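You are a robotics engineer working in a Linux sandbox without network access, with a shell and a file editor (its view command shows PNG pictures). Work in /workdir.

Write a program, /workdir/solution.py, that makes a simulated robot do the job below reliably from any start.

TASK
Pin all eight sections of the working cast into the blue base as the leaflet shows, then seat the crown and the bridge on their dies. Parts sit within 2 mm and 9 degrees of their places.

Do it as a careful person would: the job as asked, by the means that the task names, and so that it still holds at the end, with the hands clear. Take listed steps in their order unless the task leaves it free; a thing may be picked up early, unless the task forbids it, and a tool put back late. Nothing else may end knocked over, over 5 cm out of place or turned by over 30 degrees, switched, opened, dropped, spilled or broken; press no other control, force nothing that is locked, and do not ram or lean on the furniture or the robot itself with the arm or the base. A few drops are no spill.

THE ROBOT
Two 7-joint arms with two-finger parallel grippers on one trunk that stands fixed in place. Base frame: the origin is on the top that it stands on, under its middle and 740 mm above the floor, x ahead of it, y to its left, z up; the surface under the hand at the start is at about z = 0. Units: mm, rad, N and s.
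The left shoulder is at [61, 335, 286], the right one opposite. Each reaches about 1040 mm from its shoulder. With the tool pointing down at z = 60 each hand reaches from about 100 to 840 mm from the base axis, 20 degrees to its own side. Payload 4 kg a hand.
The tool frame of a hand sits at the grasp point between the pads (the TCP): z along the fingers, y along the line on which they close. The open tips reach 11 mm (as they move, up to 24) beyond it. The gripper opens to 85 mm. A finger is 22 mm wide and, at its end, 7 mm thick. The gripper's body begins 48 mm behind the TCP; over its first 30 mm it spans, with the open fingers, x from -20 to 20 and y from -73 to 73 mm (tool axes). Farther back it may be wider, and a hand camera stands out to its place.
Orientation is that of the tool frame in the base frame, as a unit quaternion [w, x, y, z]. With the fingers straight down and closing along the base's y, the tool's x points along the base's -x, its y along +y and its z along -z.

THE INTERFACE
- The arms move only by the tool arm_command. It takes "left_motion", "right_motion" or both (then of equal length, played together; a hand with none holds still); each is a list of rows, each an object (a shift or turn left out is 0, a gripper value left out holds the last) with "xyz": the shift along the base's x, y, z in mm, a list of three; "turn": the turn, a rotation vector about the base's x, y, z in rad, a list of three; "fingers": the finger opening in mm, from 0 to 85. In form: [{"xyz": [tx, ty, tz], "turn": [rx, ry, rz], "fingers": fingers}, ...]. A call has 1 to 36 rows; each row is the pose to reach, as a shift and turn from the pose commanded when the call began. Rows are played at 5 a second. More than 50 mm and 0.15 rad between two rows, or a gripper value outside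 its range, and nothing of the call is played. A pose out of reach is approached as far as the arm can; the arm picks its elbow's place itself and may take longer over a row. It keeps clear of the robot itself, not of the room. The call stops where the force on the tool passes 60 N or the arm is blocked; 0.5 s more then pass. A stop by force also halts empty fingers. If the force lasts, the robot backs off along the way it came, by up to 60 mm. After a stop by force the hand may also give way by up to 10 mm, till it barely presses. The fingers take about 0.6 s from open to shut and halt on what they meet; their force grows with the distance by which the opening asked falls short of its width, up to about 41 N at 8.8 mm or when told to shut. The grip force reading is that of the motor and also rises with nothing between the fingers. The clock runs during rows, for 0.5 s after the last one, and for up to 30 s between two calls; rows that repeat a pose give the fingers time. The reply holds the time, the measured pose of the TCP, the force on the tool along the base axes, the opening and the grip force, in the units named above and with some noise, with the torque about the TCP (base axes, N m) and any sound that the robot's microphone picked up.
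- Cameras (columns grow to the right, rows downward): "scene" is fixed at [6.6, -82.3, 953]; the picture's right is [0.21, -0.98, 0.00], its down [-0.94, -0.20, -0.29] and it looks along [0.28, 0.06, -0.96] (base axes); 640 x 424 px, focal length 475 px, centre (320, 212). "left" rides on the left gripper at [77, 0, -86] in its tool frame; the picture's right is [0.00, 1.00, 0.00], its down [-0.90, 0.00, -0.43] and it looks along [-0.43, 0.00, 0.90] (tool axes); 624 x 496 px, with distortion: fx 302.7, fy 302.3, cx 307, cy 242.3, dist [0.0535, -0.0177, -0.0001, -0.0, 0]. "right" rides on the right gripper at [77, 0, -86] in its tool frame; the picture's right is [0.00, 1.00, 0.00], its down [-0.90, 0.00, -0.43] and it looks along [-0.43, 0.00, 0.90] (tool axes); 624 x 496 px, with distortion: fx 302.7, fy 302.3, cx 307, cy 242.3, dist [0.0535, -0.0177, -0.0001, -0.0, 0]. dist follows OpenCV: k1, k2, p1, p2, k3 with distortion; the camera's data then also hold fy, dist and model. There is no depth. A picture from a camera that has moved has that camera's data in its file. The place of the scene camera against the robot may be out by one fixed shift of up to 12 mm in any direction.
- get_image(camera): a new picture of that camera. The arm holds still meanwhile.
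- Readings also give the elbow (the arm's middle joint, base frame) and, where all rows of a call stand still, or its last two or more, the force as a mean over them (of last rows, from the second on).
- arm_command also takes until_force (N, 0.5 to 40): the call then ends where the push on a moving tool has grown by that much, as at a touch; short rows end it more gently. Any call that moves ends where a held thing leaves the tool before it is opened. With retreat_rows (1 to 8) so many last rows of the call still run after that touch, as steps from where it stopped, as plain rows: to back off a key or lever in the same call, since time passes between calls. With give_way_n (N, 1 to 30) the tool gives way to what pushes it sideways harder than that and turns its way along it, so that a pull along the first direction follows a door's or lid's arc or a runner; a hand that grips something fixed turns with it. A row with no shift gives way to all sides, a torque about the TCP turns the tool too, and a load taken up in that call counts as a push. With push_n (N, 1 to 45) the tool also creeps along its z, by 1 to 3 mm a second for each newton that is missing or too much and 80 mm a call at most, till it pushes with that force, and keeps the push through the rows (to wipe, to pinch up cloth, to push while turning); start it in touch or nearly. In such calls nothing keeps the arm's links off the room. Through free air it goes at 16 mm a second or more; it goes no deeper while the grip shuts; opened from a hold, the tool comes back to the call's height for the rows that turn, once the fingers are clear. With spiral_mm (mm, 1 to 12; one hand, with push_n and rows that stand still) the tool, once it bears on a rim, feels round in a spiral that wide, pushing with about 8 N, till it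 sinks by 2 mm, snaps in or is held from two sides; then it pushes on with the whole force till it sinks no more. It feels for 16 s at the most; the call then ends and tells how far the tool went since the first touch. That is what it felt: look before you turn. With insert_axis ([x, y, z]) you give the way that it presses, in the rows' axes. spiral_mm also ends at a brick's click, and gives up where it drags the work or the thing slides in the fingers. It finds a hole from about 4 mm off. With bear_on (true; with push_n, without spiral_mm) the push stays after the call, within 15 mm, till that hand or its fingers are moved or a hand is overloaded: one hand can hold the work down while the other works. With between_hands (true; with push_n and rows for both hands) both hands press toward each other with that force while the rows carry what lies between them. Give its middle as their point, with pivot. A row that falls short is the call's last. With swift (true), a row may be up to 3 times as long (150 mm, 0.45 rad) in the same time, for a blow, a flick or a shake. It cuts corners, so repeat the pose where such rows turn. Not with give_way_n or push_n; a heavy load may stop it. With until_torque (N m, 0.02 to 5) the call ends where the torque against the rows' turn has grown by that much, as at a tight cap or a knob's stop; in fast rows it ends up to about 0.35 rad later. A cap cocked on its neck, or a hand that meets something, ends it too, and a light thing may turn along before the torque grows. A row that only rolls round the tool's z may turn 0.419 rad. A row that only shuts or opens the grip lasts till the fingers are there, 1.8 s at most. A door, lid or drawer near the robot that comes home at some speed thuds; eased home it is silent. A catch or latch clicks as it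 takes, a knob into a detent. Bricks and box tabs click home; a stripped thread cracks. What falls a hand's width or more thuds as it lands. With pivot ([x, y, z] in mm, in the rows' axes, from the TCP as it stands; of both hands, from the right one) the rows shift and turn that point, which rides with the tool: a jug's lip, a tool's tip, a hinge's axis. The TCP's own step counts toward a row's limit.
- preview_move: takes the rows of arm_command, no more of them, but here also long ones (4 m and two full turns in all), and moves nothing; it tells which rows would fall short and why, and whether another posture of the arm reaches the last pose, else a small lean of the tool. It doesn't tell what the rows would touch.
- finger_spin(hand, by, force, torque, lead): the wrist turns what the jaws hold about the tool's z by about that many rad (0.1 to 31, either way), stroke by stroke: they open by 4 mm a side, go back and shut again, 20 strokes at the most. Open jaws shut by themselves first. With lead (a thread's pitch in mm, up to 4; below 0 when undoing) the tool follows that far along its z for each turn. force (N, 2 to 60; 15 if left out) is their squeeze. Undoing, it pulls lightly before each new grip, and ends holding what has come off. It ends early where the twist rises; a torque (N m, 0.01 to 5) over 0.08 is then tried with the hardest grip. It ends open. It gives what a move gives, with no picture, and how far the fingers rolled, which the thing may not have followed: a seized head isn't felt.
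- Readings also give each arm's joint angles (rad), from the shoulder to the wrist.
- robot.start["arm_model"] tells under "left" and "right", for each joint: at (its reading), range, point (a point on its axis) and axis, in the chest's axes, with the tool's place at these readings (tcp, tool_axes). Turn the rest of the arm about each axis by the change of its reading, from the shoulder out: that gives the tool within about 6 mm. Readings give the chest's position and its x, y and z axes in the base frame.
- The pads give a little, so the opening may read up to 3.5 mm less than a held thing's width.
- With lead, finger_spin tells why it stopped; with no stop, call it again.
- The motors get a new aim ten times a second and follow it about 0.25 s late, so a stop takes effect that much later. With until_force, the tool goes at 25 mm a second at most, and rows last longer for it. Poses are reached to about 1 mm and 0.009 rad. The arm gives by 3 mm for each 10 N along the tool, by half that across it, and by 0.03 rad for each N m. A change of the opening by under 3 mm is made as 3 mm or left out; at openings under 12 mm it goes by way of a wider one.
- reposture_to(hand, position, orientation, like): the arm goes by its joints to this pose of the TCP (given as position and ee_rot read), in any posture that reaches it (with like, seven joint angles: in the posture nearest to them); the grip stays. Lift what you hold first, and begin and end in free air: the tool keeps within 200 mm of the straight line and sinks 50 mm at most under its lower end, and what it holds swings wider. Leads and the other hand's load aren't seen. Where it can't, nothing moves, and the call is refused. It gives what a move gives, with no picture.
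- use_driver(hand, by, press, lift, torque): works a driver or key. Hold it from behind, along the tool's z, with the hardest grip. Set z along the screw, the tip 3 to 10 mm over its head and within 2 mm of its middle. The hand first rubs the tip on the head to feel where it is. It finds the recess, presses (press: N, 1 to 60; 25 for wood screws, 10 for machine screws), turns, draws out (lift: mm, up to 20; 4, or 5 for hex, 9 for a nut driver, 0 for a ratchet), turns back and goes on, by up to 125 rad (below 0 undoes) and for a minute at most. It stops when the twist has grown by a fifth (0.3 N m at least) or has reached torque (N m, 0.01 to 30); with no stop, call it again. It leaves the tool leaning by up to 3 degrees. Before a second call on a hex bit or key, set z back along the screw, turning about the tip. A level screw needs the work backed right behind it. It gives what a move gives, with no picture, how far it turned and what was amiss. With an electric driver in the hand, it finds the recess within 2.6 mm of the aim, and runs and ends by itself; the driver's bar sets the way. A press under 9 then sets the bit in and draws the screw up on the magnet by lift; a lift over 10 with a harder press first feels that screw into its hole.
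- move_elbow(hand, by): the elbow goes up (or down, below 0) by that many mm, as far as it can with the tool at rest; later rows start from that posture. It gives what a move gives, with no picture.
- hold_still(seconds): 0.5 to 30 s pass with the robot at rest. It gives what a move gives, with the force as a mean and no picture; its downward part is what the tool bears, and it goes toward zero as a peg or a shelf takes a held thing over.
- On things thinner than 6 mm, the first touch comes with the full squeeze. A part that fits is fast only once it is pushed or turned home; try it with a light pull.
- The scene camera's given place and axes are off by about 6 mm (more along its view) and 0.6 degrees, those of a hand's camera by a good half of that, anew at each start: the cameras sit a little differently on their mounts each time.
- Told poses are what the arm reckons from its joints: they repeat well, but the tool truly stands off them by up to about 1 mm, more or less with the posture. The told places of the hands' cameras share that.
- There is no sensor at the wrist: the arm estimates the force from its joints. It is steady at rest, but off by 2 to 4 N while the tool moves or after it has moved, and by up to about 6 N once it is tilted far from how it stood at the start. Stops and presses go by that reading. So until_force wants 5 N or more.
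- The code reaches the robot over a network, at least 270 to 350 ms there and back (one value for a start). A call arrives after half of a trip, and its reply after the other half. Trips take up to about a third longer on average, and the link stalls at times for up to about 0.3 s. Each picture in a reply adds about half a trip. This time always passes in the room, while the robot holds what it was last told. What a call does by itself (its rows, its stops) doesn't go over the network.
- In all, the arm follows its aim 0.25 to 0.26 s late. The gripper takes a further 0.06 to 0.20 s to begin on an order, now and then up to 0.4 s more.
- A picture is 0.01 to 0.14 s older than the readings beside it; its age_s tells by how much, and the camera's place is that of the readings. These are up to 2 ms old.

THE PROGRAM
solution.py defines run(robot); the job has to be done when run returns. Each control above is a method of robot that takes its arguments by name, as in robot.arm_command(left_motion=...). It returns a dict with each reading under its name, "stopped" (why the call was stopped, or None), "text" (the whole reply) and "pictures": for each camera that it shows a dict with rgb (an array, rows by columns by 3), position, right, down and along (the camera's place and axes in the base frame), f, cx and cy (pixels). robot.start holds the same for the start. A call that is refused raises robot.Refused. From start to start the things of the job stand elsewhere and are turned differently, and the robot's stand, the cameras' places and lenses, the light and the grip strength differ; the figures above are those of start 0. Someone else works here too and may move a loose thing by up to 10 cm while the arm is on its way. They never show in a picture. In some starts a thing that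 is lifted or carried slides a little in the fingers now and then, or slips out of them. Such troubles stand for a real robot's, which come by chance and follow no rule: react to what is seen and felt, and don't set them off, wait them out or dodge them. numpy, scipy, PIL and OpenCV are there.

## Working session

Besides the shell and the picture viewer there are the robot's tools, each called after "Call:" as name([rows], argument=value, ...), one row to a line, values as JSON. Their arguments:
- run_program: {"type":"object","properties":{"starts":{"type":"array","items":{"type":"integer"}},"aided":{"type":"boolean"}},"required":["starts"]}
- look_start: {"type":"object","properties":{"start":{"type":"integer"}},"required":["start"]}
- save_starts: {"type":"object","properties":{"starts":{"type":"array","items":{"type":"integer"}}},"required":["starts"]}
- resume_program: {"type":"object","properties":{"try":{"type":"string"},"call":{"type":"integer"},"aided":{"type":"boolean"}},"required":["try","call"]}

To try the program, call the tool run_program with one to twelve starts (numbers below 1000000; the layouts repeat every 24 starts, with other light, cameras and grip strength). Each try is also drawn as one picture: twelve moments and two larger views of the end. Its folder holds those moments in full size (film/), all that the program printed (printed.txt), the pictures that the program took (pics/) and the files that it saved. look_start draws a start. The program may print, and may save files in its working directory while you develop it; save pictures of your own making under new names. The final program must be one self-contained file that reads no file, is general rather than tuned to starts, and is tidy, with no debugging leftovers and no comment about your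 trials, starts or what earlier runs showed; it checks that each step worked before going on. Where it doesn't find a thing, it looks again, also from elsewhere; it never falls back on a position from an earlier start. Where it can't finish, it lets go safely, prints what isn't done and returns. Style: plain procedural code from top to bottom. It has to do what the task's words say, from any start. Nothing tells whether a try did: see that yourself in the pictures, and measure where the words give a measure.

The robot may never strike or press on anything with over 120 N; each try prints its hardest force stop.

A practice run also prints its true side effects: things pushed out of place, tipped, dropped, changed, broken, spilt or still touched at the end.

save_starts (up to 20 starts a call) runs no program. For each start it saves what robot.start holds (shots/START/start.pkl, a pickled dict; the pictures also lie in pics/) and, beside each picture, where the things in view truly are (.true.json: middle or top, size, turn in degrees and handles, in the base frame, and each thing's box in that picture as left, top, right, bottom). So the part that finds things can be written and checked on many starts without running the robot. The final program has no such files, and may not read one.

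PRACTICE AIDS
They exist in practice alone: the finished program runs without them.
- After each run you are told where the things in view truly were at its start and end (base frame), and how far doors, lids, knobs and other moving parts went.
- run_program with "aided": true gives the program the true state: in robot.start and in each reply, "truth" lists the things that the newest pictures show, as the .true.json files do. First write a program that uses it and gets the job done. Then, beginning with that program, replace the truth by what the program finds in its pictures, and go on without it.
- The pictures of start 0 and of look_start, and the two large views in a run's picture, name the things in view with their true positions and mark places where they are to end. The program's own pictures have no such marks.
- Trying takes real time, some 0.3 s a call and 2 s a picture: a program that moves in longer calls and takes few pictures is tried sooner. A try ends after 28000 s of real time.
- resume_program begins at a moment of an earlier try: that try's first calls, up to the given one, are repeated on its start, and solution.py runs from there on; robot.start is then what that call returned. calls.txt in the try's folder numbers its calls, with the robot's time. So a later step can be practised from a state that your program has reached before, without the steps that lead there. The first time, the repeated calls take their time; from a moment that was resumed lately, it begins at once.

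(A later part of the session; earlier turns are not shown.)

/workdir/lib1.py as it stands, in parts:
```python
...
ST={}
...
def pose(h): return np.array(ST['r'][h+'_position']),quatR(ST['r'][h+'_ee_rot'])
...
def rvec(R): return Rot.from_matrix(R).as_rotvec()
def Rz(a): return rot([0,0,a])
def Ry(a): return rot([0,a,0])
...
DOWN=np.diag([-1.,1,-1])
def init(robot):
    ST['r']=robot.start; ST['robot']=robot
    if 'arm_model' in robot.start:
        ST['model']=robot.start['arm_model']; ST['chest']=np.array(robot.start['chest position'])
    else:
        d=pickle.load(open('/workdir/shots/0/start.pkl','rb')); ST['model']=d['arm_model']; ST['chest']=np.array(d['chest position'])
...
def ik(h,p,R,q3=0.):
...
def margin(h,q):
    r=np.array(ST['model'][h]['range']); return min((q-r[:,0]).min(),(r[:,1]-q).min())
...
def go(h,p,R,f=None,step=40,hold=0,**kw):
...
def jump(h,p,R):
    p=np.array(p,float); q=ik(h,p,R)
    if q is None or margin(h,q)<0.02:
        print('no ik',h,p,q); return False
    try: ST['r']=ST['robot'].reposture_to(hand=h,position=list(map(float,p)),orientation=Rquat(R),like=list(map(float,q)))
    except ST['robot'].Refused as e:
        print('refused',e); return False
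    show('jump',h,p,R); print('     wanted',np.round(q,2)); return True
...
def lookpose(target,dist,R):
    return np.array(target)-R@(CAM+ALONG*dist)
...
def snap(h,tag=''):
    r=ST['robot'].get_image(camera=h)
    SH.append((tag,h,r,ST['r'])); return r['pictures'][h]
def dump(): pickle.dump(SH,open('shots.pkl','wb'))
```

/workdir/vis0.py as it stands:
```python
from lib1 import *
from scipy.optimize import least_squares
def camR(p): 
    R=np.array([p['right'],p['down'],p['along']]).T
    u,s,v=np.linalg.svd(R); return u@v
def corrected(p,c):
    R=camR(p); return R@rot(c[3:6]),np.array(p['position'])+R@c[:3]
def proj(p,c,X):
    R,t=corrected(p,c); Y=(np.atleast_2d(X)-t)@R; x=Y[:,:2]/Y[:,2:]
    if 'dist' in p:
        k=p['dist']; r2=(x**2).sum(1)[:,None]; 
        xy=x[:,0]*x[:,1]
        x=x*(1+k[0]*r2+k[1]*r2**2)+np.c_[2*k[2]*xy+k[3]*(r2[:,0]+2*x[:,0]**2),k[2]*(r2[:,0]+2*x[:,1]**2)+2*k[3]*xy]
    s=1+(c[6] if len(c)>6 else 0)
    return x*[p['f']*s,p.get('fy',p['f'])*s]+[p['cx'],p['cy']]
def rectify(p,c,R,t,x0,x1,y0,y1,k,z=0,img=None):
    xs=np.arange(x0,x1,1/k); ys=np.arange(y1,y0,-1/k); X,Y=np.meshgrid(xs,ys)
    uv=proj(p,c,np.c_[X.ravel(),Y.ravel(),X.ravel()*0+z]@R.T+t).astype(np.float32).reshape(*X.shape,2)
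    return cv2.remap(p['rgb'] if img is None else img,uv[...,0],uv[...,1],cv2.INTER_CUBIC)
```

View /workdir/v/a.png

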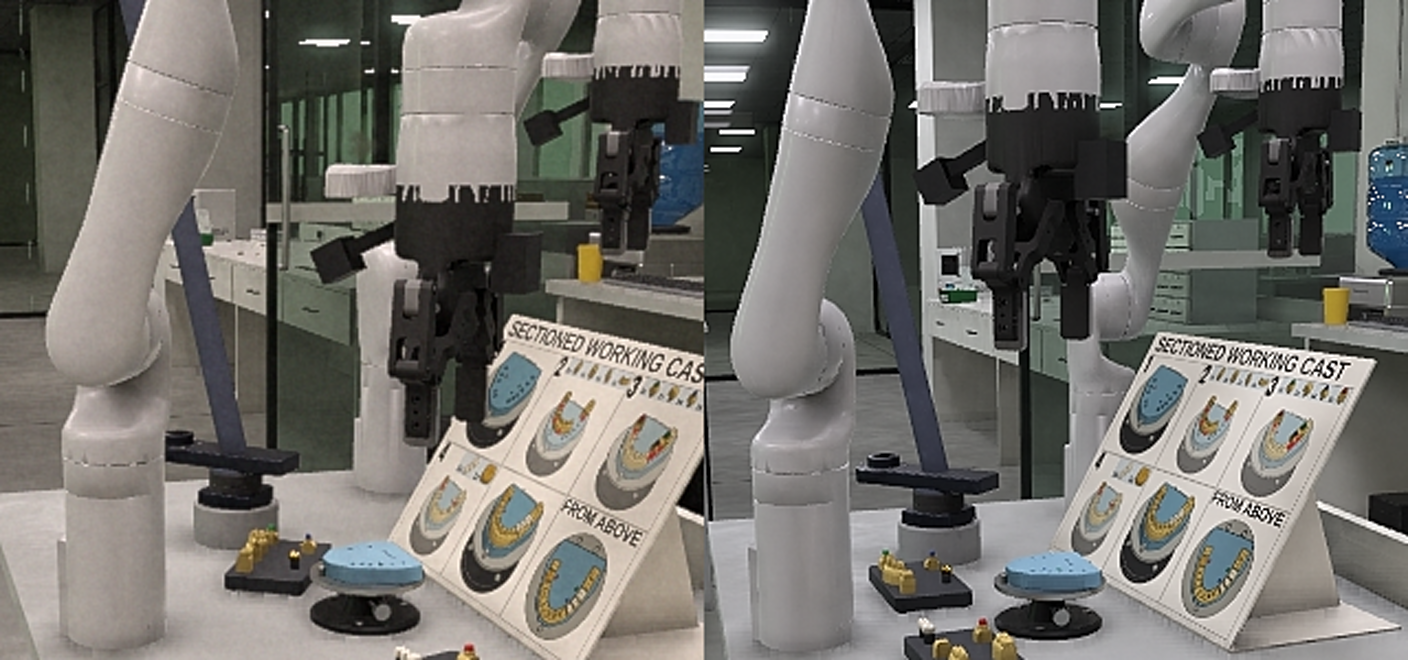

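```bash
cd /workdir; cat > e3.py <<'E'
def spheres(h,p,R,gap=85):
    g=gap/2+5
    S=np.array([[0,g,8,13],[0,-g,8,13],[0,g+6,-25,17],[0,-g-6,-25,17],[0,50,-62,26],[0,-50,-62,26],[0,0,-100,42],[-45,0,-105,28],[82,0,-98,26],[65,0,-160,38],[0,0,-160,46],[0,0,-230,50],[0,0,-310,60]],float)
    return S[:,:3]@R.T+p,S[:,3]
def clear(h,p,R):
    X,r=spheres(h,p,R); T={t['name']+str(i):t for i,t in enumerate(ST['truth'])}
    d=[X[:,2]-r]
    for t in ST['truth']:
        Y=(X-np.array(t['centre'])*[1,1,0])@Rz(np.radians(t['yaw']))
        if t['name']=='leaflet':
            d.append(np.max([(Y[:,1]+96)*0.89-Y[:,2]*0.454,np.abs(Y[:,0])-210,Y[:,2]-265],0)-r)
        if t['name']=='die holder':
            d.append(np.max([np.abs(Y[:,0])-71,np.abs(Y[:,1])-42,Y[:,2]-44],0)-r)
    d.append(np.maximum(np.linalg.norm(X[:,:2]-ST['base'][:2],axis=1)-56,X[:,2]-63)-r)
    return np.min(d)
def preview(h,p,R):
    p0,R0=pose(h)
    return ST['robot'].preview_move(**{h+'_motion':[{'xyz':list(map(float,p-p0)),'turn':list(map(float,rvec(R@R0.T)))}]})
def run(robot):
    init(robot); ST['truth']=robot.start['truth']; ST['base']=np.array([256,-100,62.])
    jump('left',[380,450,330],DOWN)
    h='right'
    for yaw in (1.57,0,-1.57):
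        R=Rz(yaw)@DOWN
        if jump(h,[200,0,200],R):
            go(h,[200,0,90],R,f=30)
            for x in (130,110,100,90,80):
                r=preview(h,np.array([x,0,35.]),R); print(yaw,x,r)
            go(h,[200,0,200],R,f=85)
    for tag,c,yaw0 in(('hr',np.array([278,-245,28.]),-80),('hl',np.array([213,129,28.]),-97)):
        done=set()
        for h in ('right','left') if tag=='hr' else ('left','right'):
            o='left' if h=='right' else 'right'
            if abs(pose(o)[0][1])<400:
                go(o,pose(o)[0]*[1,1,0]+[0,0,300],pose(o)[1])
                jump(o,[380,450 if o=='left' else -450,330],DOWN)
            for k in range(12):
                if k in done: continue
                for tilt in(-0.75,-0.6):
                    R=Rz(np.radians(yaw0+30*k))@Ry(tilt)@DOWN
                    p=lookpose(c+[0,0,0],165,R); q=ik(h,p,R); up=p+[0,0,110]; q2=ik(h,up,R)
                    if q is None or q2 is None or min(margin(h,q),margin(h,q2))<0.03: continue
                    if min(clear(h,p,R),clear(h,up,R))<2: print('not clear',tag,k,tilt,clear(h,p,R)); continue
                    if not jump(h,up,R): continue
                    go(h,p,R,hold=2); snap(h,tag); go(h,up,R); done.add(k); break
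        print(tag,done)
    dump()
E
sed -i 's/d.append(np.max(\[(Y\[:,1\]+96)\*0.89-Y\[:,2\]\*0.454,/d.append(np.max([-(Y[:,1]+96)*0.89+Y[:,2]*0.454,/' e3.py
cat lib1.py e3.py > solution.py
```

```text
(no output)
```

Call:
run_program(starts=[0], aided=true)

```text
start 0: the program ran to its end; ended at 221 s after 106 calls; force stops 0; side effects: none; picture: runs/007_start0/film.png
truly, at the start (base frame, mm): green-tipped die middle [195.0, 184.0, 23.0], turned -97.0 degrees; incisor section middle [186.0, 132.0, 26.0], turned -97.0 degrees; single molar section middle [183.0, 80.0, 24.0], turned -97.0 degrees; blue-tipped die middle [240.0, 156.0, 23.0], turned -97.0 degrees; zirconia bridge middle [246.0, -199.0, 32.0], turned -80.0 degrees; toothless section middle [254.0, -249.0, 20.0], turned -80.0 degrees; three-tooth section middle [263.0, -300.0, 26.0], turned -80.0 degrees; red-tipped die middle [296.0, -211.0, 23.0], turned -80.0 degrees; two-molar section middle [306.0, -270.0, 24.0], turned -80.0 degrees; leaflet middle [489.0, -43.0, 133.0], turned -87.0 degrees; die holder middle [278.0, -245.0, 17.0], turned -80.0 degrees; die holder middle [213.0, 129.0, 17.0], turned -97.0 degrees; die hardener bottle middle [562.0, -440.0, 55.0], turned -96.0 degrees
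truly, at the end (base frame, mm): green-tipped die middle [195.0, 184.0, 23.0], turned -97.0 degrees; incisor section middle [186.0, 132.0, 26.0], turned -97.0 degrees; single molar section middle [183.0, 80.0, 24.0], turned -97.0 degrees; blue-tipped die middle [240.0, 156.0, 23.0], turned -97.0 degrees; metal crown middle [233.0, 97.0, 32.0], turned -97.0 degrees; zirconia bridge middle [246.0, -199.0, 32.0], turned -80.0 degrees; toothless section middle [254.0, -249.0, 20.0], turned -80.0 degrees; three-tooth section middle [263.0, -300.0, 26.0], turned -80.0 degrees; red-tipped die middle [296.0, -211.0, 23.0], turned -80.0 degrees; two-molar section middle [306.0, -270.0, 24.0], turned -80.0 degrees; die holder middle [213.0, 129.0, 17.0], turned -97.0 degrees; leaflet middle [489.0, -44.0, 133.0], turned -87.0 degrees; die holder middle [278.0, -245.0, 17.0], turned -80.0 degrees
ne t 181.4 F [1.3, -0.4, 1.4] gap 85.3 0.0 q [ 0.26  0.74 -0.01  2.04 -0.5   1.06 -0.26] []
go l [248.5 144.1 188.1] err [0.4 0.6 0.7] [ 0.001 -0.006  0.003] None t 183.5 F [1.2, 0.5, 0.1] gap 85.3 0.1 q [ 0.26  0.48  0.    1.97 -0.44  1.34 -0.41] []
jump l [236.2 159.8 188.1] err [0.2 0.3 0.1] [0.003 0.003 0.003] None t 185.2 F [0.9, -0.7, 0.3] gap 85.3 0.1 q [ 0.    0.34  0.    2.26 -0.64  1.15 -0.48] []
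     wanted [ 0.    0.34  0.    2.26 -0.64  1.15 -0.47]
go l [236.2 159.8  78.1] err [-0.4 -0.2 -0.7] [-0.003 -0.002 -0.001] None t 187.1 F [1.6, -0.4, 1.7] gap 85.3 0.1 q [-0.04  0.67 -0.05  2.34 -0.81  0.81 -0.16] []
go l [236.2 159.8 188.1] err [ 0.2 -0.1  0.8] [-0.003 -0.002 -0.001] None t 189.9 F [0.7, 0.5, -0.5] gap 85.3 0.1 q [-0.    0.34  0.    2.26 -0.64  1.15 -0.47] []
go l [236.4 159.7 300. ] err [ 0.5 -0.2 -0.4] [ 0.003 -0.005  0.003] None t 191.3 F [0.5, 0.0, 1.2] gap 85.3 0.1 q [ 0.01  0.1   0.    2.07 -0.58  1.49 -0.72] []
jump l [380. 450. 330.] err [-0.2 -0.3  0. ] [-0.002  0.002 -0.002] None t 199.1 F [1.1, -0.9, -0.1] gap 85.3 0.0 q [-0.27  0.08  0.1   1.7  -0.01  1.36 -2.77] []
     wanted [-0.36  0.08  0.    1.7   0.    1.36 -2.78]
refused it found no way there; nothing moved
refused it found no way there; nothing moved
jump r [188.6 147.4 193.3] err [-0.2 -0.1 -0.1] [-0.     0.001  0.   ] None t 211.2 F [-0.5, 0.7, -0.7] gap 84.8 0.1 q [ 1.58  0.79 -0.02  1.22  0.48  1.54  0.78] []
     wanted [1.59 0.79 0.   1.22 0.46 1.53 0.8 ]
go r [188.6 147.4  83.3] err [ 0.3 -0.  17.8] [-0.002 -0.001 -0.003] None t 212.7 F [-1.8, -0.2, -2.1] gap 84.8 0.2 q [ 1.57  0.91 -0.03  1.3   0.49  1.36  0.69] ['right hand out of reach, approached as far as the arm can: row 3 (row 3: the arm would meet the other arm; short by 18.0 mm and 0.0 rad)']
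go r [188.6 147.4 193.3] err [0.2 0.4 1.1] [ 0.004  0.001 -0.001] None t 214.7 F [-1.3, 0.5, -2.1] gap 84.8 0.0 q [ 1.56  0.78 -0.04  1.22  0.48  1.54  0.78] []
jump r [174.8 133.7 188.1] err [-0.9  0.  -0.3] [ 0.001 -0.003 -0.   ] None t 216.7 F [-0.9, 0.5, -1.8] gap 84.8 0.0 q [1.77 0.66 0.01 1.61 0.75 1.25 0.87] []
     wanted [1.76 0.66 0.   1.61 0.75 1.25 0.87]
go r [174.8 133.7  78.1] err [ 0.7 -0.1  0.6] [-0.001 -0.003 -0.003] None t 218.6 F [-1.7, 0.4, -2.4] gap 84.8 0.2 q [1.77 0.86 0.02 1.67 0.82 1.06 0.68] []
go r [174.8 133.7 188.1] err [ 0.6  0.  -0. ] [-0.     0.008  0.004] None t 220.7 F [-1.8, 0.4, -1.6] gap 84.8 0.1 q [1.76 0.66 0.   1.61 0.75 1.25 0.88] []
hl {2, 3, 4, 5, 6, 7, 8, 9, 10, 11}
```

```bash
cd /workdir; grep -v -e '^go' -e '^jump' -e wanted $(ls -d runs/* | tail -1)/printed.txt | cut -c1-420 | head -50
```

```text
1.57 130 {'stopped': None, 'text': 'every row is in reach', 'every row is in reach': '', 'truth': [{'name': 'green-tipped die', 'centre': [195.0, 184.0, 23.0], 'size': [12.0, 15.0, 32.0], 'yaw': -97.0, 'tilt': 0, 'foot_top_z': [7.0, 39.0]}, {'name': 'incisor section', 'centre': [186.0, 132.0, 26.0], 'size': [49.0, 22.0, 37.0], 'yaw': -97.0, 'tilt': 0, 'foot_top_z': [7.0, 44.0]}, {'name': 'single molar section', 'cent
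1.57 110 {'stopped': None, 'text': 'every row is in reach', 'every row is in reach': '', 'truth': [{'name': 'green-tipped die', 'centre': [195.0, 184.0, 23.0], 'size': [12.0, 15.0, 32.0], 'yaw': -97.0, 'tilt': 0, 'foot_top_z': [7.0, 39.0]}, {'name': 'incisor section', 'centre': [186.0, 132.0, 26.0], 'size': [49.0, 22.0, 37.0], 'yaw': -97.0, 'tilt': 0, 'foot_top_z': [7.0, 44.0]}, {'name': 'single molar section', 'cent
1.57 100 {'stopped': None, 'text': 'every row is in reach', 'every row is in reach': '', 'truth': [{'name': 'green-tipped die', 'centre': [195.0, 184.0, 23.0], 'size': [12.0, 15.0, 32.0], 'yaw': -97.0, 'tilt': 0, 'foot_top_z': [7.0, 39.0]}, {'name': 'incisor section', 'centre': [186.0, 132.0, 26.0], 'size': [49.0, 22.0, 37.0], 'yaw': -97.0, 'tilt': 0, 'foot_top_z': [7.0, 44.0]}, {'name': 'single molar section', 'cent
1.57 90 {'stopped': None, 'text': "right hand would fall short: row 1 (row 1: the arm would meet the robot's body; short by 4.0 mm and 0.0 rad; no clear posture reaches the last pose from here; it does with the tool turned by [-0.192, 0.192, 0.0] rad about the base axes)", 'right hand would fall short': "row 1 (row 1: the arm would meet the robot's body; short by 4.0 mm and 0.0 rad; no clear posture reaches the last 
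1.57 80 {'stopped': None, 'text': "right hand would fall short: row 1 (row 1: the arm would meet the robot's body; short by 14.0 mm and 0.0 rad; no clear posture reaches the last pose from here)", 'right hand would fall short': "row 1 (row 1: the arm would meet the robot's body; short by 14.0 mm and 0.0 rad; no clear posture reaches the last pose from here)", 'truth': [{'name': 'green-tipped die', 'centre': [195.0, 1
0 130 {'stopped': None, 'text': 'every row is in reach', 'every row is in reach': '', 'truth': [{'name': 'green-tipped die', 'centre': [195.0, 184.0, 23.0], 'size': [12.0, 15.0, 32.0], 'yaw': -97.0, 'tilt': 0, 'foot_top_z': [7.0, 39.0]}, {'name': 'incisor section', 'centre': [186.0, 132.0, 26.0], 'size': [49.0, 22.0, 37.0], 'yaw': -97.0, 'tilt': 0, 'foot_top_z': [7.0, 44.0]}, {'name': 'single molar section', 'centre'
0 110 {'stopped': None, 'text': 'every row is in reach', 'every row is in reach': '', 'truth': [{'name': 'green-tipped die', 'centre': [195.0, 184.0, 23.0], 'size': [12.0, 15.0, 32.0], 'yaw': -97.0, 'tilt': 0, 'foot_top_z': [7.0, 39.0]}, {'name': 'incisor section', 'centre': [186.0, 132.0, 26.0], 'size': [49.0, 22.0, 37.0], 'yaw': -97.0, 'tilt': 0, 'foot_top_z': [7.0, 44.0]}, {'name': 'single molar section', 'centre'
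0 100 {'stopped': None, 'text': "right hand would fall short: row 1 (row 1: the arm would meet the robot's body; short by 7.0 mm and 0.0 rad; no clear posture reaches the last pose from here; it does with the tool turned by [-0.262, 0.0, 0.0] rad about the base axes)", 'right hand would fall short': "row 1 (row 1: the arm would meet the robot's body; short by 7.0 mm and 0.0 rad; no clear posture reaches the last pose
0 90 {'stopped': None, 'text': "right hand would fall short: row 1 (row 1: the arm would meet the robot's body; short by 17.0 mm and 0.0 rad; no clear posture reaches the last pose from here; it does with the tool turned by [-0.192, 0.192, 0.0] rad about the base axes)", 'right hand would fall short': "row 1 (row 1: the arm would meet the robot's body; short by 17.0 mm and 0.0 rad; no clear posture reaches the last p
0 80 {'stopped': None, 'text': "right hand would fall short: row 1 (row 1: the arm would meet the robot's body; short by 26.0 mm and 0.0 rad; no clear posture reaches the last pose from here; it does with the tool turned by [0.0, 0.262, 0.0] rad about the base axes)", 'right hand would fall short': "row 1 (row 1: the arm would meet the robot's body; short by 26.0 mm and 0.0 rad; no clear posture reaches the last pose
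-1.57 130 {'stopped': None, 'text': 'every row is in reach', 'every row is in reach': '', 'truth': [{'name': 'green-tipped die', 'centre': [195.0, 184.0, 23.0], 'size': [12.0, 15.0, 32.0], 'yaw': -97.0, 'tilt': 0, 'foot_top_z': [7.0, 39.0]}, {'name': 'incisor section', 'centre': [186.0, 132.0, 26.0], 'size': [49.0, 22.0, 37.0], 'yaw': -97.0, 'tilt': 0, 'foot_top_z': [7.0, 44.0]}, {'name': 'single molar section', 'cen
-1.57 110 {'stopped': None, 'text': 'every row is in reach', 'every row is in reach': '', 'truth': [{'name': 'green-tipped die', 'centre': [195.0, 184.0, 23.0], 'size': [12.0, 15.0, 32.0], 'yaw': -97.0, 'tilt': 0, 'foot_top_z': [7.0, 39.0]}, {'name': 'incisor section', 'centre': [186.0, 132.0, 26.0], 'size': [49.0, 22.0, 37.0], 'yaw': -97.0, 'tilt': 0, 'foot_top_z': [7.0, 44.0]}, {'name': 'single molar section', 'cen
-1.57 100 {'stopped': None, 'text': 'every row is in reach', 'every row is in reach': '', 'truth': [{'name': 'green-tipped die', 'centre': [195.0, 184.0, 23.0], 'size': [12.0, 15.0, 32.0], 'yaw': -97.0, 'tilt': 0, 'foot_top_z': [7.0, 39.0]}, {'name': 'incisor section', 'centre': [186.0, 132.0, 26.0], 'size': [49.0, 22.0, 37.0], 'yaw': -97.0, 'tilt': 0, 'foot_top_z': [7.0, 44.0]}, {'name': 'single molar section', 'cen
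-1.57 90 {'stopped': None, 'text': "right hand would fall short: row 1 (row 1: the arm would meet the robot's body; short by 4.0 mm and 0.0 rad; no clear posture reaches the last pose from here; it does with the tool turned by [0.0, 0.262, 0.0] rad about the base axes)", 'right hand would fall short': "row 1 (row 1: the arm would meet the robot's body; short by 4.0 mm and 0.0 rad; no clear posture reaches the last po
-1.57 80 {'stopped': None, 'text': "right hand would fall short: row 1 (row 1: the arm would meet the robot's body; short by 14.0 mm and 0.0 rad; no clear posture reaches the last pose from here)", 'right hand would fall short': "row 1 (row 1: the arm would meet the robot's body; short by 14.0 mm and 0.0 rad; no clear posture reaches the last pose from here)", 'truth': [{'name': 'green-tipped die', 'centre': [195.0, 
not clear hr 9 -0.75 -30.39008061988882
not clear hr 9 -0.6 0.37988262827937547
refused it found no way there; nothing moved
refused it found no way there; nothing moved
refused it found no way there; nothing moved
not clear hr 9 -0.75 -30.39008061988882
not clear hr 9 -0.6 0.37988262827937547
hr {0, 1, 2, 6, 7, 8, 10, 11}
refused it found no way there; nothing moved
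refused it found no way there; nothing moved
hl {2, 3, 4, 5, 6, 7, 8, 9, 10, 11}
```

```bash
cd /workdir; cat > h1.py <<'E'
from vis0 import *
S=pickle.load(open('runs/007_start0/shots.pkl','rb'))
C={'left':np.array([1.2,0.1,2.4,-.0015,-.0035,0]),'right':np.array([-.1,-1.8,1.8,-.001,-.004,0])}
rows=[]
for tag,t,yaw,pick in(('hr',[278,-245,0],-80,(0,3,5)),('hl',[213,129,0],-97,(1,4,7))):
    V=[(h,r['pictures'][h]) for g,h,r,m in S if g==tag]
    R=Rz(np.radians(yaw))
    print([np.round(R.T@p['along'],2).tolist() for h,p in V])
    rows.append(np.vstack([cv2.resize(V[i][1]['rgb'][::-1,::-1][200:330,155:480],None,fx=3,fy=3,interpolation=cv2.INTER_CUBIC) for i in pick]))
cv2.imwrite('v/a.png',np.hstack(rows)[:,:,::-1])
E
python3 h1.py
```

```text
[[0.93, -0.0, -0.36], [0.81, 0.46, -0.37], [-0.93, -0.01, -0.37], [-0.81, -0.46, -0.37], [-0.47, -0.81, -0.37], [0.47, -0.8, -0.37], [0.81, -0.46, -0.37], [0.47, 0.81, -0.36]]
[[-0.46, 0.81, -0.36], [-0.8, 0.47, -0.37], [-0.93, -0.0, -0.37], [-0.81, -0.47, -0.37], [-0.47, -0.8, -0.37], [0.0, -0.93, -0.37], [0.47, -0.81, -0.37], [0.81, -0.46, -0.36], [0.43, 0.75, -0.5], [0.0, 0.93, -0.36]]
```

View /workdir/v/a.png

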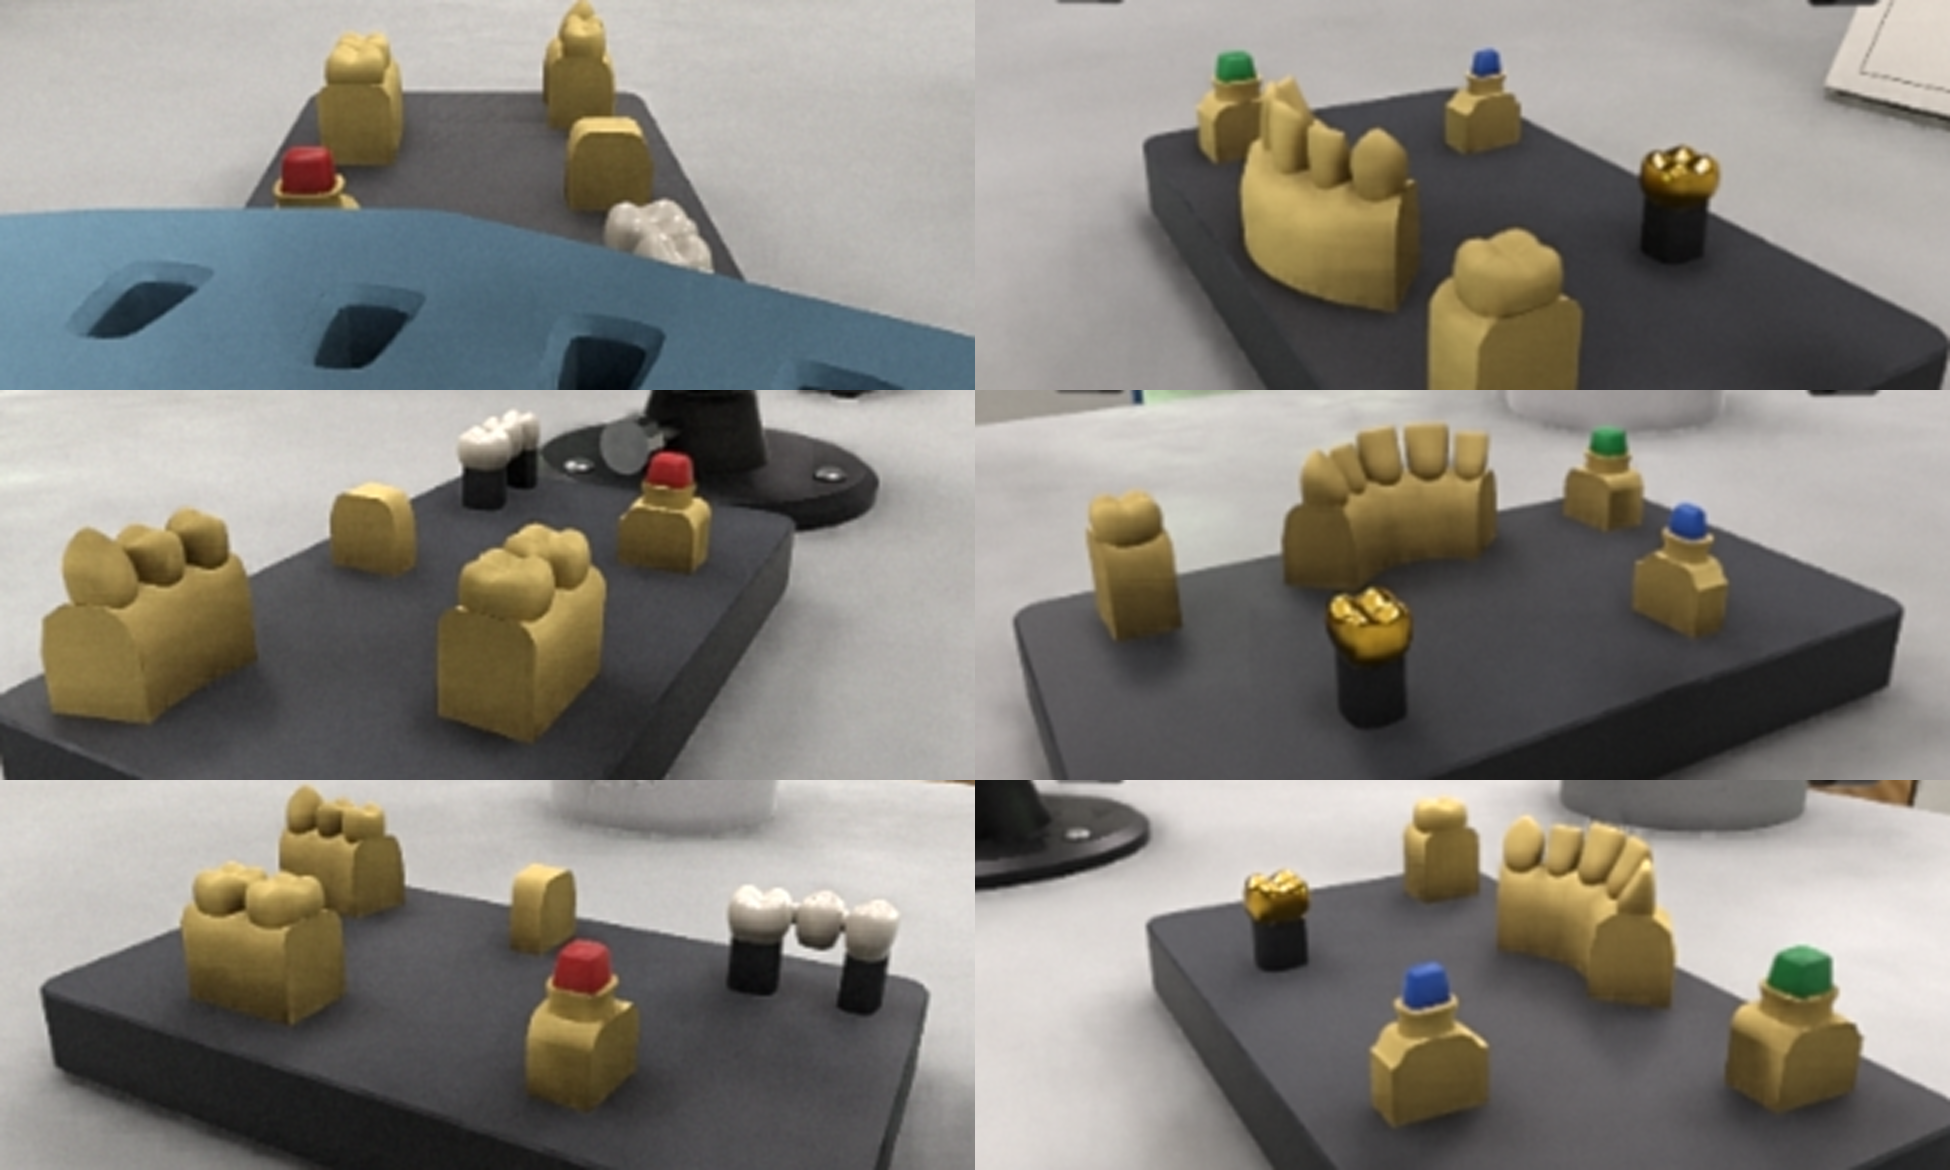

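```bash
cd /workdir; cat > ba3.py <<'E'
from vis0 import *
from scipy.ndimage import map_coordinates
S=pickle.load(open('runs/006_start0/shots.pkl','rb'))
V=[(h,r['pictures'][h]) for tag,h,r,m in S if tag=='base']
D=pickle.load(open('dots0.pkl','rb'))
C={'left':np.array([1.2,0.1,2.4,-.0015,-.0035,0]),'right':np.array([-.1,-1.8,1.8,-.001,-.004,0])}
H=np.array([[-31.6,9.7],[-30.6,-2.3],[-28,-12.2],[-19.8,-27.1],[-13.4,-32.8],[19.7,-27.1],[24.6,-20],[28.1,-12.2],[30.6,-2.3],[31.7,9.7],[32.4,21.7]])*38/39
M=np.r_[[[-19,0,0],[19,0,0],[14.3,-13.8,0]],np.c_[H,np.full(11,-.8)]]
def world(x,M): return M@Rz(x[3]).T+x[:3]
b0=np.array([253.6,-100,62,-np.pi/2-0.006])
OBS=[]
for (h,p),d in zip(V,D):
    uv=proj(p,C[h],world(b0,M)); uv+=(d-uv[:3]).mean(0); g=p['rgb'][...,1:].mean(2)
    s=p['f']/np.linalg.norm(p['position']-b0[:3])
    for it in range(3):
      for k in range(3,14):
        x,y=np.round(uv[k]).astype(int); r=int(7*s); w=g[y-r:y+r+1,x-r:x+r+1]; yy,xx=np.mgrid[y-r:y+r+1,x-r:x+r+1]
        bg=np.percentile(w,70); a=np.clip((0.7-w/bg)/0.35,0,1)
        l=cv2.connectedComponents((a>0).astype(np.uint8))[1]; a=a*(l==l[r,r])
        uv[k]=[(a*xx).sum()/a.sum(),(a*yy).sum()/a.sum()]
    uv[:3]=d; OBS.append(uv)
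n=len(V)
def unpack(x):
    Mx=x[:42].reshape(14,3); return Mx,{'left':x[42:48],'right':x[48:54]},x[54:58],x[58:].reshape(n,6)
def res(x):
    Mx,c,b,e=unpack(x)
    r=[(proj(p,c[h]+e[i],world(b,Mx))-OBS[i]).ravel()/0.1 for i,(h,p) in enumerate(V)]
    return np.concatenate(r+[(e/[.3,.3,.3,.001,.001,.001]).ravel(),Mx[:3,2]*100,[(Mx[0,0]+Mx[1,0])*100,Mx[0,1]*100,Mx[1,1]*100],(Mx[3:,2]-Mx[3:,2].mean())*100])
o=least_squares(res,np.r_[M.ravel(),C['left'],C['right'],b0,np.zeros(6*n)],loss='soft_l1',x_scale='jac')
Mx,c,b,e=unpack(o.x); print(Mx,c,b); print(np.sqrt(np.mean(o.fun[:28*n]**2))*0.1); print(e.std(0))
cov=np.linalg.inv(o.jac.T@o.jac); print(np.sqrt(np.diag(cov))[[0,42,43,44,45,46,47,54,55,56]])
A=np.mean([rectify(p,c[h]+e[i],Rz(b[3]),b[:3],-55,55,-62,42,10,-0.6) for i,(h,p) in enumerate(V) if np.linalg.norm(p['position']-b[:3])<190],0)
B=np.mean([rectify(p,c[h]+e[i],Rz(b[3]),b[:3],-55,55,-62,42,10,-0.3) for i,(h,p) in enumerate(V) if np.linalg.norm(p['position']-b[:3])<190 and p['along'][2]<-0.95],0)
pickle.dump((Mx,c,b,e,A,B),open('base_fit.pkl','wb'))
g=B[...,1:].mean(2)
for k in range(3,14):
    x,y=int((Mx[k,0]+55)*10),int((42-Mx[k,1])*10); w=g[y-60:y+61,x-60:x+61]; m=(w<0.52*np.percentile(w,70)).astype(np.uint8); l=cv2.connectedComponents(m)[1]; m=l==l[60,60]
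    P=np.argwhere(m)[:,::-1]*[.1,-.1]; P-=P.mean(0); ev,v=np.linalg.eigh(P.T@P); u=v[:,1]*np.sign(v[:,1]@Mx[k,:2]); q=P@np.array([u,[-u[1],u[0]]]).T
    wd=[np.ptp(q[np.abs(q[:,0]-s)<.15,1]) for s in(-2,0,2)]
    print(k-3,Mx[k,:2],np.degrees(np.arctan2(u[1],u[0])).round(1),q[:,0].min().round(2),q[:,0].max().round(2),np.round(wd,2))
cv2.imwrite('v/a.png',cv2.resize(B[260:840,100:500].astype(np.uint8),None,fx=1.4,fy=1.4)[:,:,::-1])
E
python3 ba3.py
```

```text
[[-19.032   0.     -0.002]
 [ 19.032  -0.      0.001]
 [ 14.375 -13.844   0.001]
 [-31.147   9.696  -0.673]
 [-30.051  -2.028  -0.664]
 [-27.545 -11.768  -0.662]
 [-19.321 -26.492  -0.659]
 [-13.118 -32.193  -0.662]
 [ 19.436 -26.541  -0.666]
 [ 24.317 -19.396  -0.666]
 [ 27.679 -11.793  -0.664]
 [ 30.153  -2.051  -0.665]
 [ 31.231   9.673  -0.663]
 [ 31.872  21.425  -0.663]] {'left': array([ 1.037,  0.291,  2.111,  0.   , -0.002, -0.003]), 'right': array([-0.091, -1.792,  1.248, -0.002, -0.005,  0.001])} [ 253.462 -100.049   62.002   -1.571]
0.10633295353075921
[0.344 0.23  0.212 0.001 0.001 0.001]
[0.043 0.245 0.219 0.472 0.001 0.001 0.002 0.121 0.091 0.336]
0 [-31.147   9.696] -176.3 -3.17 2.82 [2.71 3.32 3.41]
1 [-30.051  -2.028] -169.3 -3.22 2.84 [2.75 3.39 3.45]
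2 [-27.545 -11.768] -161.3 -3.24 2.9 [2.88 3.42 3.48]
3 [-19.321 -26.492] -139.7 -3.3 3.16 [2.78 3.47 3.42]
4 [-13.118 -32.193] -124.4 -3.32 3.12 [2.8  3.49 3.38]
5 [ 19.436 -26.541] -39.5 -3.28 3.01 [2.78 3.43 3.41]
6 [ 24.317 -19.396] -27.7 -3.26 2.98 [2.73 3.4  3.4 ]
7 [ 27.679 -11.793] -19.2 -3.28 2.96 [2.75 3.29 3.38]
8 [30.153 -2.051] -11.1 -3.22 2.89 [2.75 3.47 3.47]
9 [31.231  9.673] -3.3 -3.21 2.84 [2.72 3.22 3.51]
10 [31.872 21.425] -3.1 -3.23 2.91 [2.81 3.32 3.42]
```

```bash
cd /workdir; cat > edge0.py <<'E'
from vis0 import *
def hull2(uv):
    i=cv2.convexHull(uv.astype(np.float32),returnPoints=False)[:,0]
    a=uv[i]; d=np.roll(a,-1,0)-a; L=np.linalg.norm(d,axis=1)+1e-9
    n=np.c_[d[:,1],-d[:,0]]/L[:,None]
    return i,a,n,L
def outside(h,P):
    i,a,n,L=h; k=L>1e-3
    return (P@n[k].T-(a[k]*n[k]).sum(1)).max(1)
def outline(p,c,pieces,others=(),step=1.5,gap=2.0):
    """returns (piece, i, j, t), 2d points, normals"""
    H=[hull2(proj(p,c,X)) for X in pieces]; O=[hull2(proj(p,c,X)) for X in others]
    out=[];off=0
    for k,(i,a,n,L) in enumerate(H):
        cum=np.r_[0,np.cumsum(L)]; s=np.arange(step/2,cum[-1],step); e=np.searchsorted(cum,s)-1; t=(s-cum[e])/L[e]
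        e2=(e+1)%len(i); P=a[e]+(a[e2]-a[e])*t[:,None]; ok=np.ones(len(P),bool)
        for m,h in enumerate(H):
            if m!=k: ok&=(outside(h,P+n[e]*0.4)>0)&(outside(h,P+n[e]*gap)>0)
        for h in O: ok&=outside(h,P)>gap
        out.append(np.c_[e*0+k,i[e]+off,i[e2]+off,t,n[e]][ok]); off+=len(pieces[k])
    out=np.vstack(out)
    return out[:,0].astype(int),out[:,1].astype(int),out[:,2].astype(int),out[:,3:4],out[:,4:]
def find_edges(img,P,N,W,reach):
    s=np.arange(-reach-1.5,reach+1.51,0.25)
    Q=(P[:,None]+N[:,None]*s[:,None]).astype(np.float32)
    f=(cv2.remap(img,Q[...,0],Q[...,1],cv2.INTER_CUBIC,borderMode=cv2.BORDER_REPLICATE)*W[:,None]).sum(2)
    g=f[:,:-6]-f[:,6:]; s=s[3:-3]
    k=np.clip((g*np.exp(-0.5*(s/(1.2*reach))**2)).argmax(1),1,len(s)-2); r=np.arange(len(P))
    peak=g[r,k]; w=np.clip(g-0.6*peak[:,None],0,None)*(np.abs(s-s[k][:,None])<=1.5)
    d=(w*s).sum(1)/(w.sum(1)+1e-9)
    inside=(P[:,0]>3)&(P[:,1]>3)&(P[:,0]<img.shape[1]-4)&(P[:,1]<img.shape[0]-4)
    return d,peak*(np.abs(d)<=reach)*inside
def plate(hx=71,hy=42,r=6,z0=0,z1=16):
    a=np.radians(np.arange(0,91,22.5)); q=np.c_[hx-r+r*np.cos(a),hy-r+r*np.sin(a)]
    q=np.vstack([q*s for s in([1,1],[-1,1],[1,-1],[-1,-1])])
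    return np.vstack([np.c_[q,q[:,0]*0+z] for z in(z0,z1)])
def box(c,s): return np.array([[i,j,k] for i in(-.5,.5) for j in(-.5,.5) for k in(-.5,.5)])*s+c
def draw(p,c,pieces,k=3,col=(255,0,255),im=None):
    if im is None: im=cv2.resize(p['rgb'],None,fx=k,fy=k,interpolation=cv2.INTER_CUBIC)
    m,i,j,t,N=outline(p,c,pieces,step=0.8,gap=0.4); X=np.vstack(pieces); P=proj(p,c,X[i]*(1-t)+X[j]*t)
    for x,y in np.round((P+.5)*k-.5).astype(int):
        if 0<=x<im.shape[1] and 0<=y<im.shape[0]: im[y,x]=col
    return im
E
cat > vh.py <<'E'
from edge0 import *
S=pickle.load(open('runs/006_start0/shots.pkl','rb'))+pickle.load(open('runs/007_start0/shots.pkl','rb'))
C=pickle.load(open('base_fit.pkl','rb'))[1]
PARTS={'hl':[([-52,-24,28],[13,16,24]),([0,-27,30],[50,23,28]),([52,-24,28],[13,16,26]),([-30,24,28],[10,16,24]),([30,24,26],[12,12,20])],
'hr':[([-51,-24,27],[29,14,22]),([0,-24,25],[9,16,18]),([52,-24,30],[29,17,28]),([-30,24,28],[13,16,24]),([30,24,29],[24,16,26])]}
OUT={}
for tag,t,yaw in(('hr',[278,-245],-80),('hl',[213,129],-97)):
    V=[(h,r['pictures'][h]) for g,h,r,m in S if g==tag]; n=len(V)
    x=np.r_[t,np.radians(yaw),71,42,6,16,0,np.zeros(6*n)]
    def W(x,X): return X@Rz(x[2]).T+[x[0],x[1],0]
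    for reach in(4,3,2,2):
        OB=[]
        for k,(h,p) in enumerate(V):
            c=C[h]+x[8+6*k:14+6*k]; X=W(x,plate(*x[3:6],x[7],x[6]))
            stand=np.vstack([np.c_[256+56*np.cos(a),-100+56*np.sin(a),z] for a in np.arange(0,6.28,.3) for z in(0,63)])
            oth=[W(x,box(*b)) for b in PARTS[tag]]
            if (((stand-p['position'])@p['along']).min()>5): oth.append(stand)
            m,i,j,t_,N=outline(p,c,[X],oth,step=3); P=proj(p,c,X[i]*(1-t_)+X[j]*t_)
            d,s=find_edges(p['rgb'].astype(np.float32),P,N,np.tile([-1/3]*3,(len(P),1)),reach); ok=s>15
            OB.append((i[ok],j[ok],t_[ok],N[ok],(P+N*d[:,None])[ok]))
        def res(x):
            X=W(x,plate(*x[3:6],x[7],x[6])); r=[]
            for k,(h,p) in enumerate(V):
                i,j,t_,N,Q=OB[k]; r.append(((proj(p,C[h]+x[8+6*k:14+6*k],X[i]*(1-t_)+X[j]*t_)-Q)*N).sum(1)/0.4)
            return np.concatenate(r+[(x[8:].reshape(n,6)/[.4,.4,.4,.001,.001,.001]).ravel()])
        o=least_squares(res,x,loss='cauchy',x_scale='jac',max_nfev=8); x=o.x
    print(tag,x[:8],np.degrees(x[2]),np.median(np.abs(o.fun))*.4,x[8:].reshape(n,6).std(0))
    # views expressed in the holder frame
    L=[]
    for k,(h,p) in enumerate(V):
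        R,t=corrected(p,C[h]+x[8+6*k:14+6*k]); Q=Rz(x[2]).T; q=dict(p); R=Q@R
        q.update(position=Q@(t-[x[0],x[1],0]),right=R[:,0],down=R[:,1],along=R[:,2]); 
        stand=np.vstack([np.c_[256+56*np.cos(a),-100+56*np.sin(a),z] for a in np.arange(0,6.28,.3) for z in(30,63)])
        q['blocked']=tag=='hr' and R[0,2]>0.8
        L.append(q)
    OUT[tag]=L
pickle.dump(OUT,open('hviews.pkl','wb'))
E
time python3 vh.py
```

```text
Traceback (most recent call last):
  File "/workdir/vh.py", line 19, in <module>
    d,s=find_edges(p['rgb'].astype(np.float32),P,N,np.tile([-1/3]*3,(len(P),1)),reach); ok=s>15
        ~~~~~~~~~~^^^^^^^^^^^^^^^^^^^^^^^^^^^^^^^^^^^^^^^^^^^^^^^^^^^^^^^^^^^^^^^^^^^^
  File "/workdir/edge0.py", line 26, in find_edges
    f=(cv2.remap(img,Q[...,0],Q[...,1],cv2.INTER_CUBIC,borderMode=cv2.BORDER_REPLICATE)*W[:,None]).sum(2)
       ~~~~~~~~~^^^^^^^^^^^^^^^^^^^^^^^^^^^^^^^^^^^^^^^^^^^^^^^^^^^^^^^^^^^^^^^^^^^^^^^
cv2.error: OpenCV(4.12.0) /io/opencv/modules/imgproc/src/imgwarp.cpp:1703: error: (-215:Assertion failed) !_map1.empty() in function 'remap'


real	0m0.503s
user	0m0.549s
sys	0m0.148s
```

```bash
cd /workdir; python3 - <<'E'
s=open('edge0.py').read()
s=s.replace("    s=np.arange(-reach-1.5,","    if len(P)==0: return np.zeros(0),np.zeros(0)\n    s=np.arange(-reach-1.5,")
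open('edge0.py','w').write(s)
s=open('vh.py').read()
s=s.replace("X=W(x,plate(*x[3:6],x[7],x[6]))\n            stand","X=W(x,plate(*x[3:6],x[7],x[6]))\n            stand").replace("V=[(h,r['pictures'][h]) for g,h,r,m in S if g==tag]; n","V=[(h,r['pictures'][h]) for g,h,r,m in S if g==tag and not(g=='hr' and r['pictures'][h]['along'][1]<-0.75)]; n").replace("q['blocked']=tag=='hr' and R[0,2]>0.8","")
open('vh.py','w').write(s)
E
time python3 vh.py
cat > vh2.py <<'E'
from edge0 import *
from scipy.ndimage import map_coordinates
HV=pickle.load(open('hviews.pkl','rb'))
P={'green':('hl',-52,-24,9),'inc':('hl',0,-24,27),'molar':('hl',52,-24,9),'blue':('hl',-30,24,9),'crown':('hl',30,24,9),'bridge':('hr',-52,-24,17),'gap':('hr',0,-24,9),'three':('hr',52,-24,17),'red':('hr',-30,24,9),'two':('hr',30,24,17)}
k=4; out=[]
for name,(tag,x0,y0,hx) in P.items():
    xs=np.arange(-hx,hx,1/k); ys=np.arange(-14,10,1/k); zs=np.arange(0,30,1/k)
    G=np.stack(np.meshgrid(xs,ys,zs,indexing='ij'),-1); cnt=np.zeros(G.shape[:3])
    for p in HV[tag]:
        im=p['rgb'].astype(float); ch=im.max(2)-im.min(2); m=ch/45
        if name=='bridge': m=im[...,0]/125
        uv=proj(p,np.zeros(6),G.reshape(-1,3)+[x0,y0,16]); v=map_coordinates(m,uv[:,::-1].T,order=1,cval=2).reshape(cnt.shape); cnt+=v<1
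    V=cnt<=1
    top=(V*zs).max(2).T[::-1]/28; a=(V.sum(1).T[::-1]/k/16); b=V.sum(0).T[::-1]/k/12
    im=np.vstack([top,a]); im=np.hstack([im,np.vstack([np.zeros((len(ys),len(ys))),b])])
    im=cv2.applyColorMap((np.clip(im,0,1)*255).astype(np.uint8),cv2.COLORMAP_TURBO); im=cv2.resize(im,None,fx=2,fy=2,interpolation=0)
    for z in range(0,30,5): im[-1-z*8,::4]=255
    cv2.putText(im,name,(im.shape[1]-150,40),0,1,(255,255,255)); out.append(im)
r1=np.hstack(out[:5]); r2=np.hstack(out[5:]); w=max(r1.shape[1],r2.shape[1])
cv2.imwrite('v/a.png',np.vstack([np.pad(r,((0,0),(0,w-r.shape[1]),(0,0))) for r in(r1,r2)]))
E
time python3 vh2.py
```

```text
hr [ 278.095 -244.971   -1.398   71.171   42.116    5.899   16.629    1.311] -80.12795973630476 0.11101347952620895 [0.207 0.336 0.408 0.001 0.001 0.002]
hl [212.994 129.045  -1.691  71.095  42.04    5.754  16.533   0.1  ] -96.90274923905726 0.29051572776881873 [0.276 0.506 1.008 0.001 0.001 0.   ]
real	0m8.104s
user	0m10.978s
sys	0m0.224s

real	0m39.570s
user	0m57.470s
sys	0m5.177s
```

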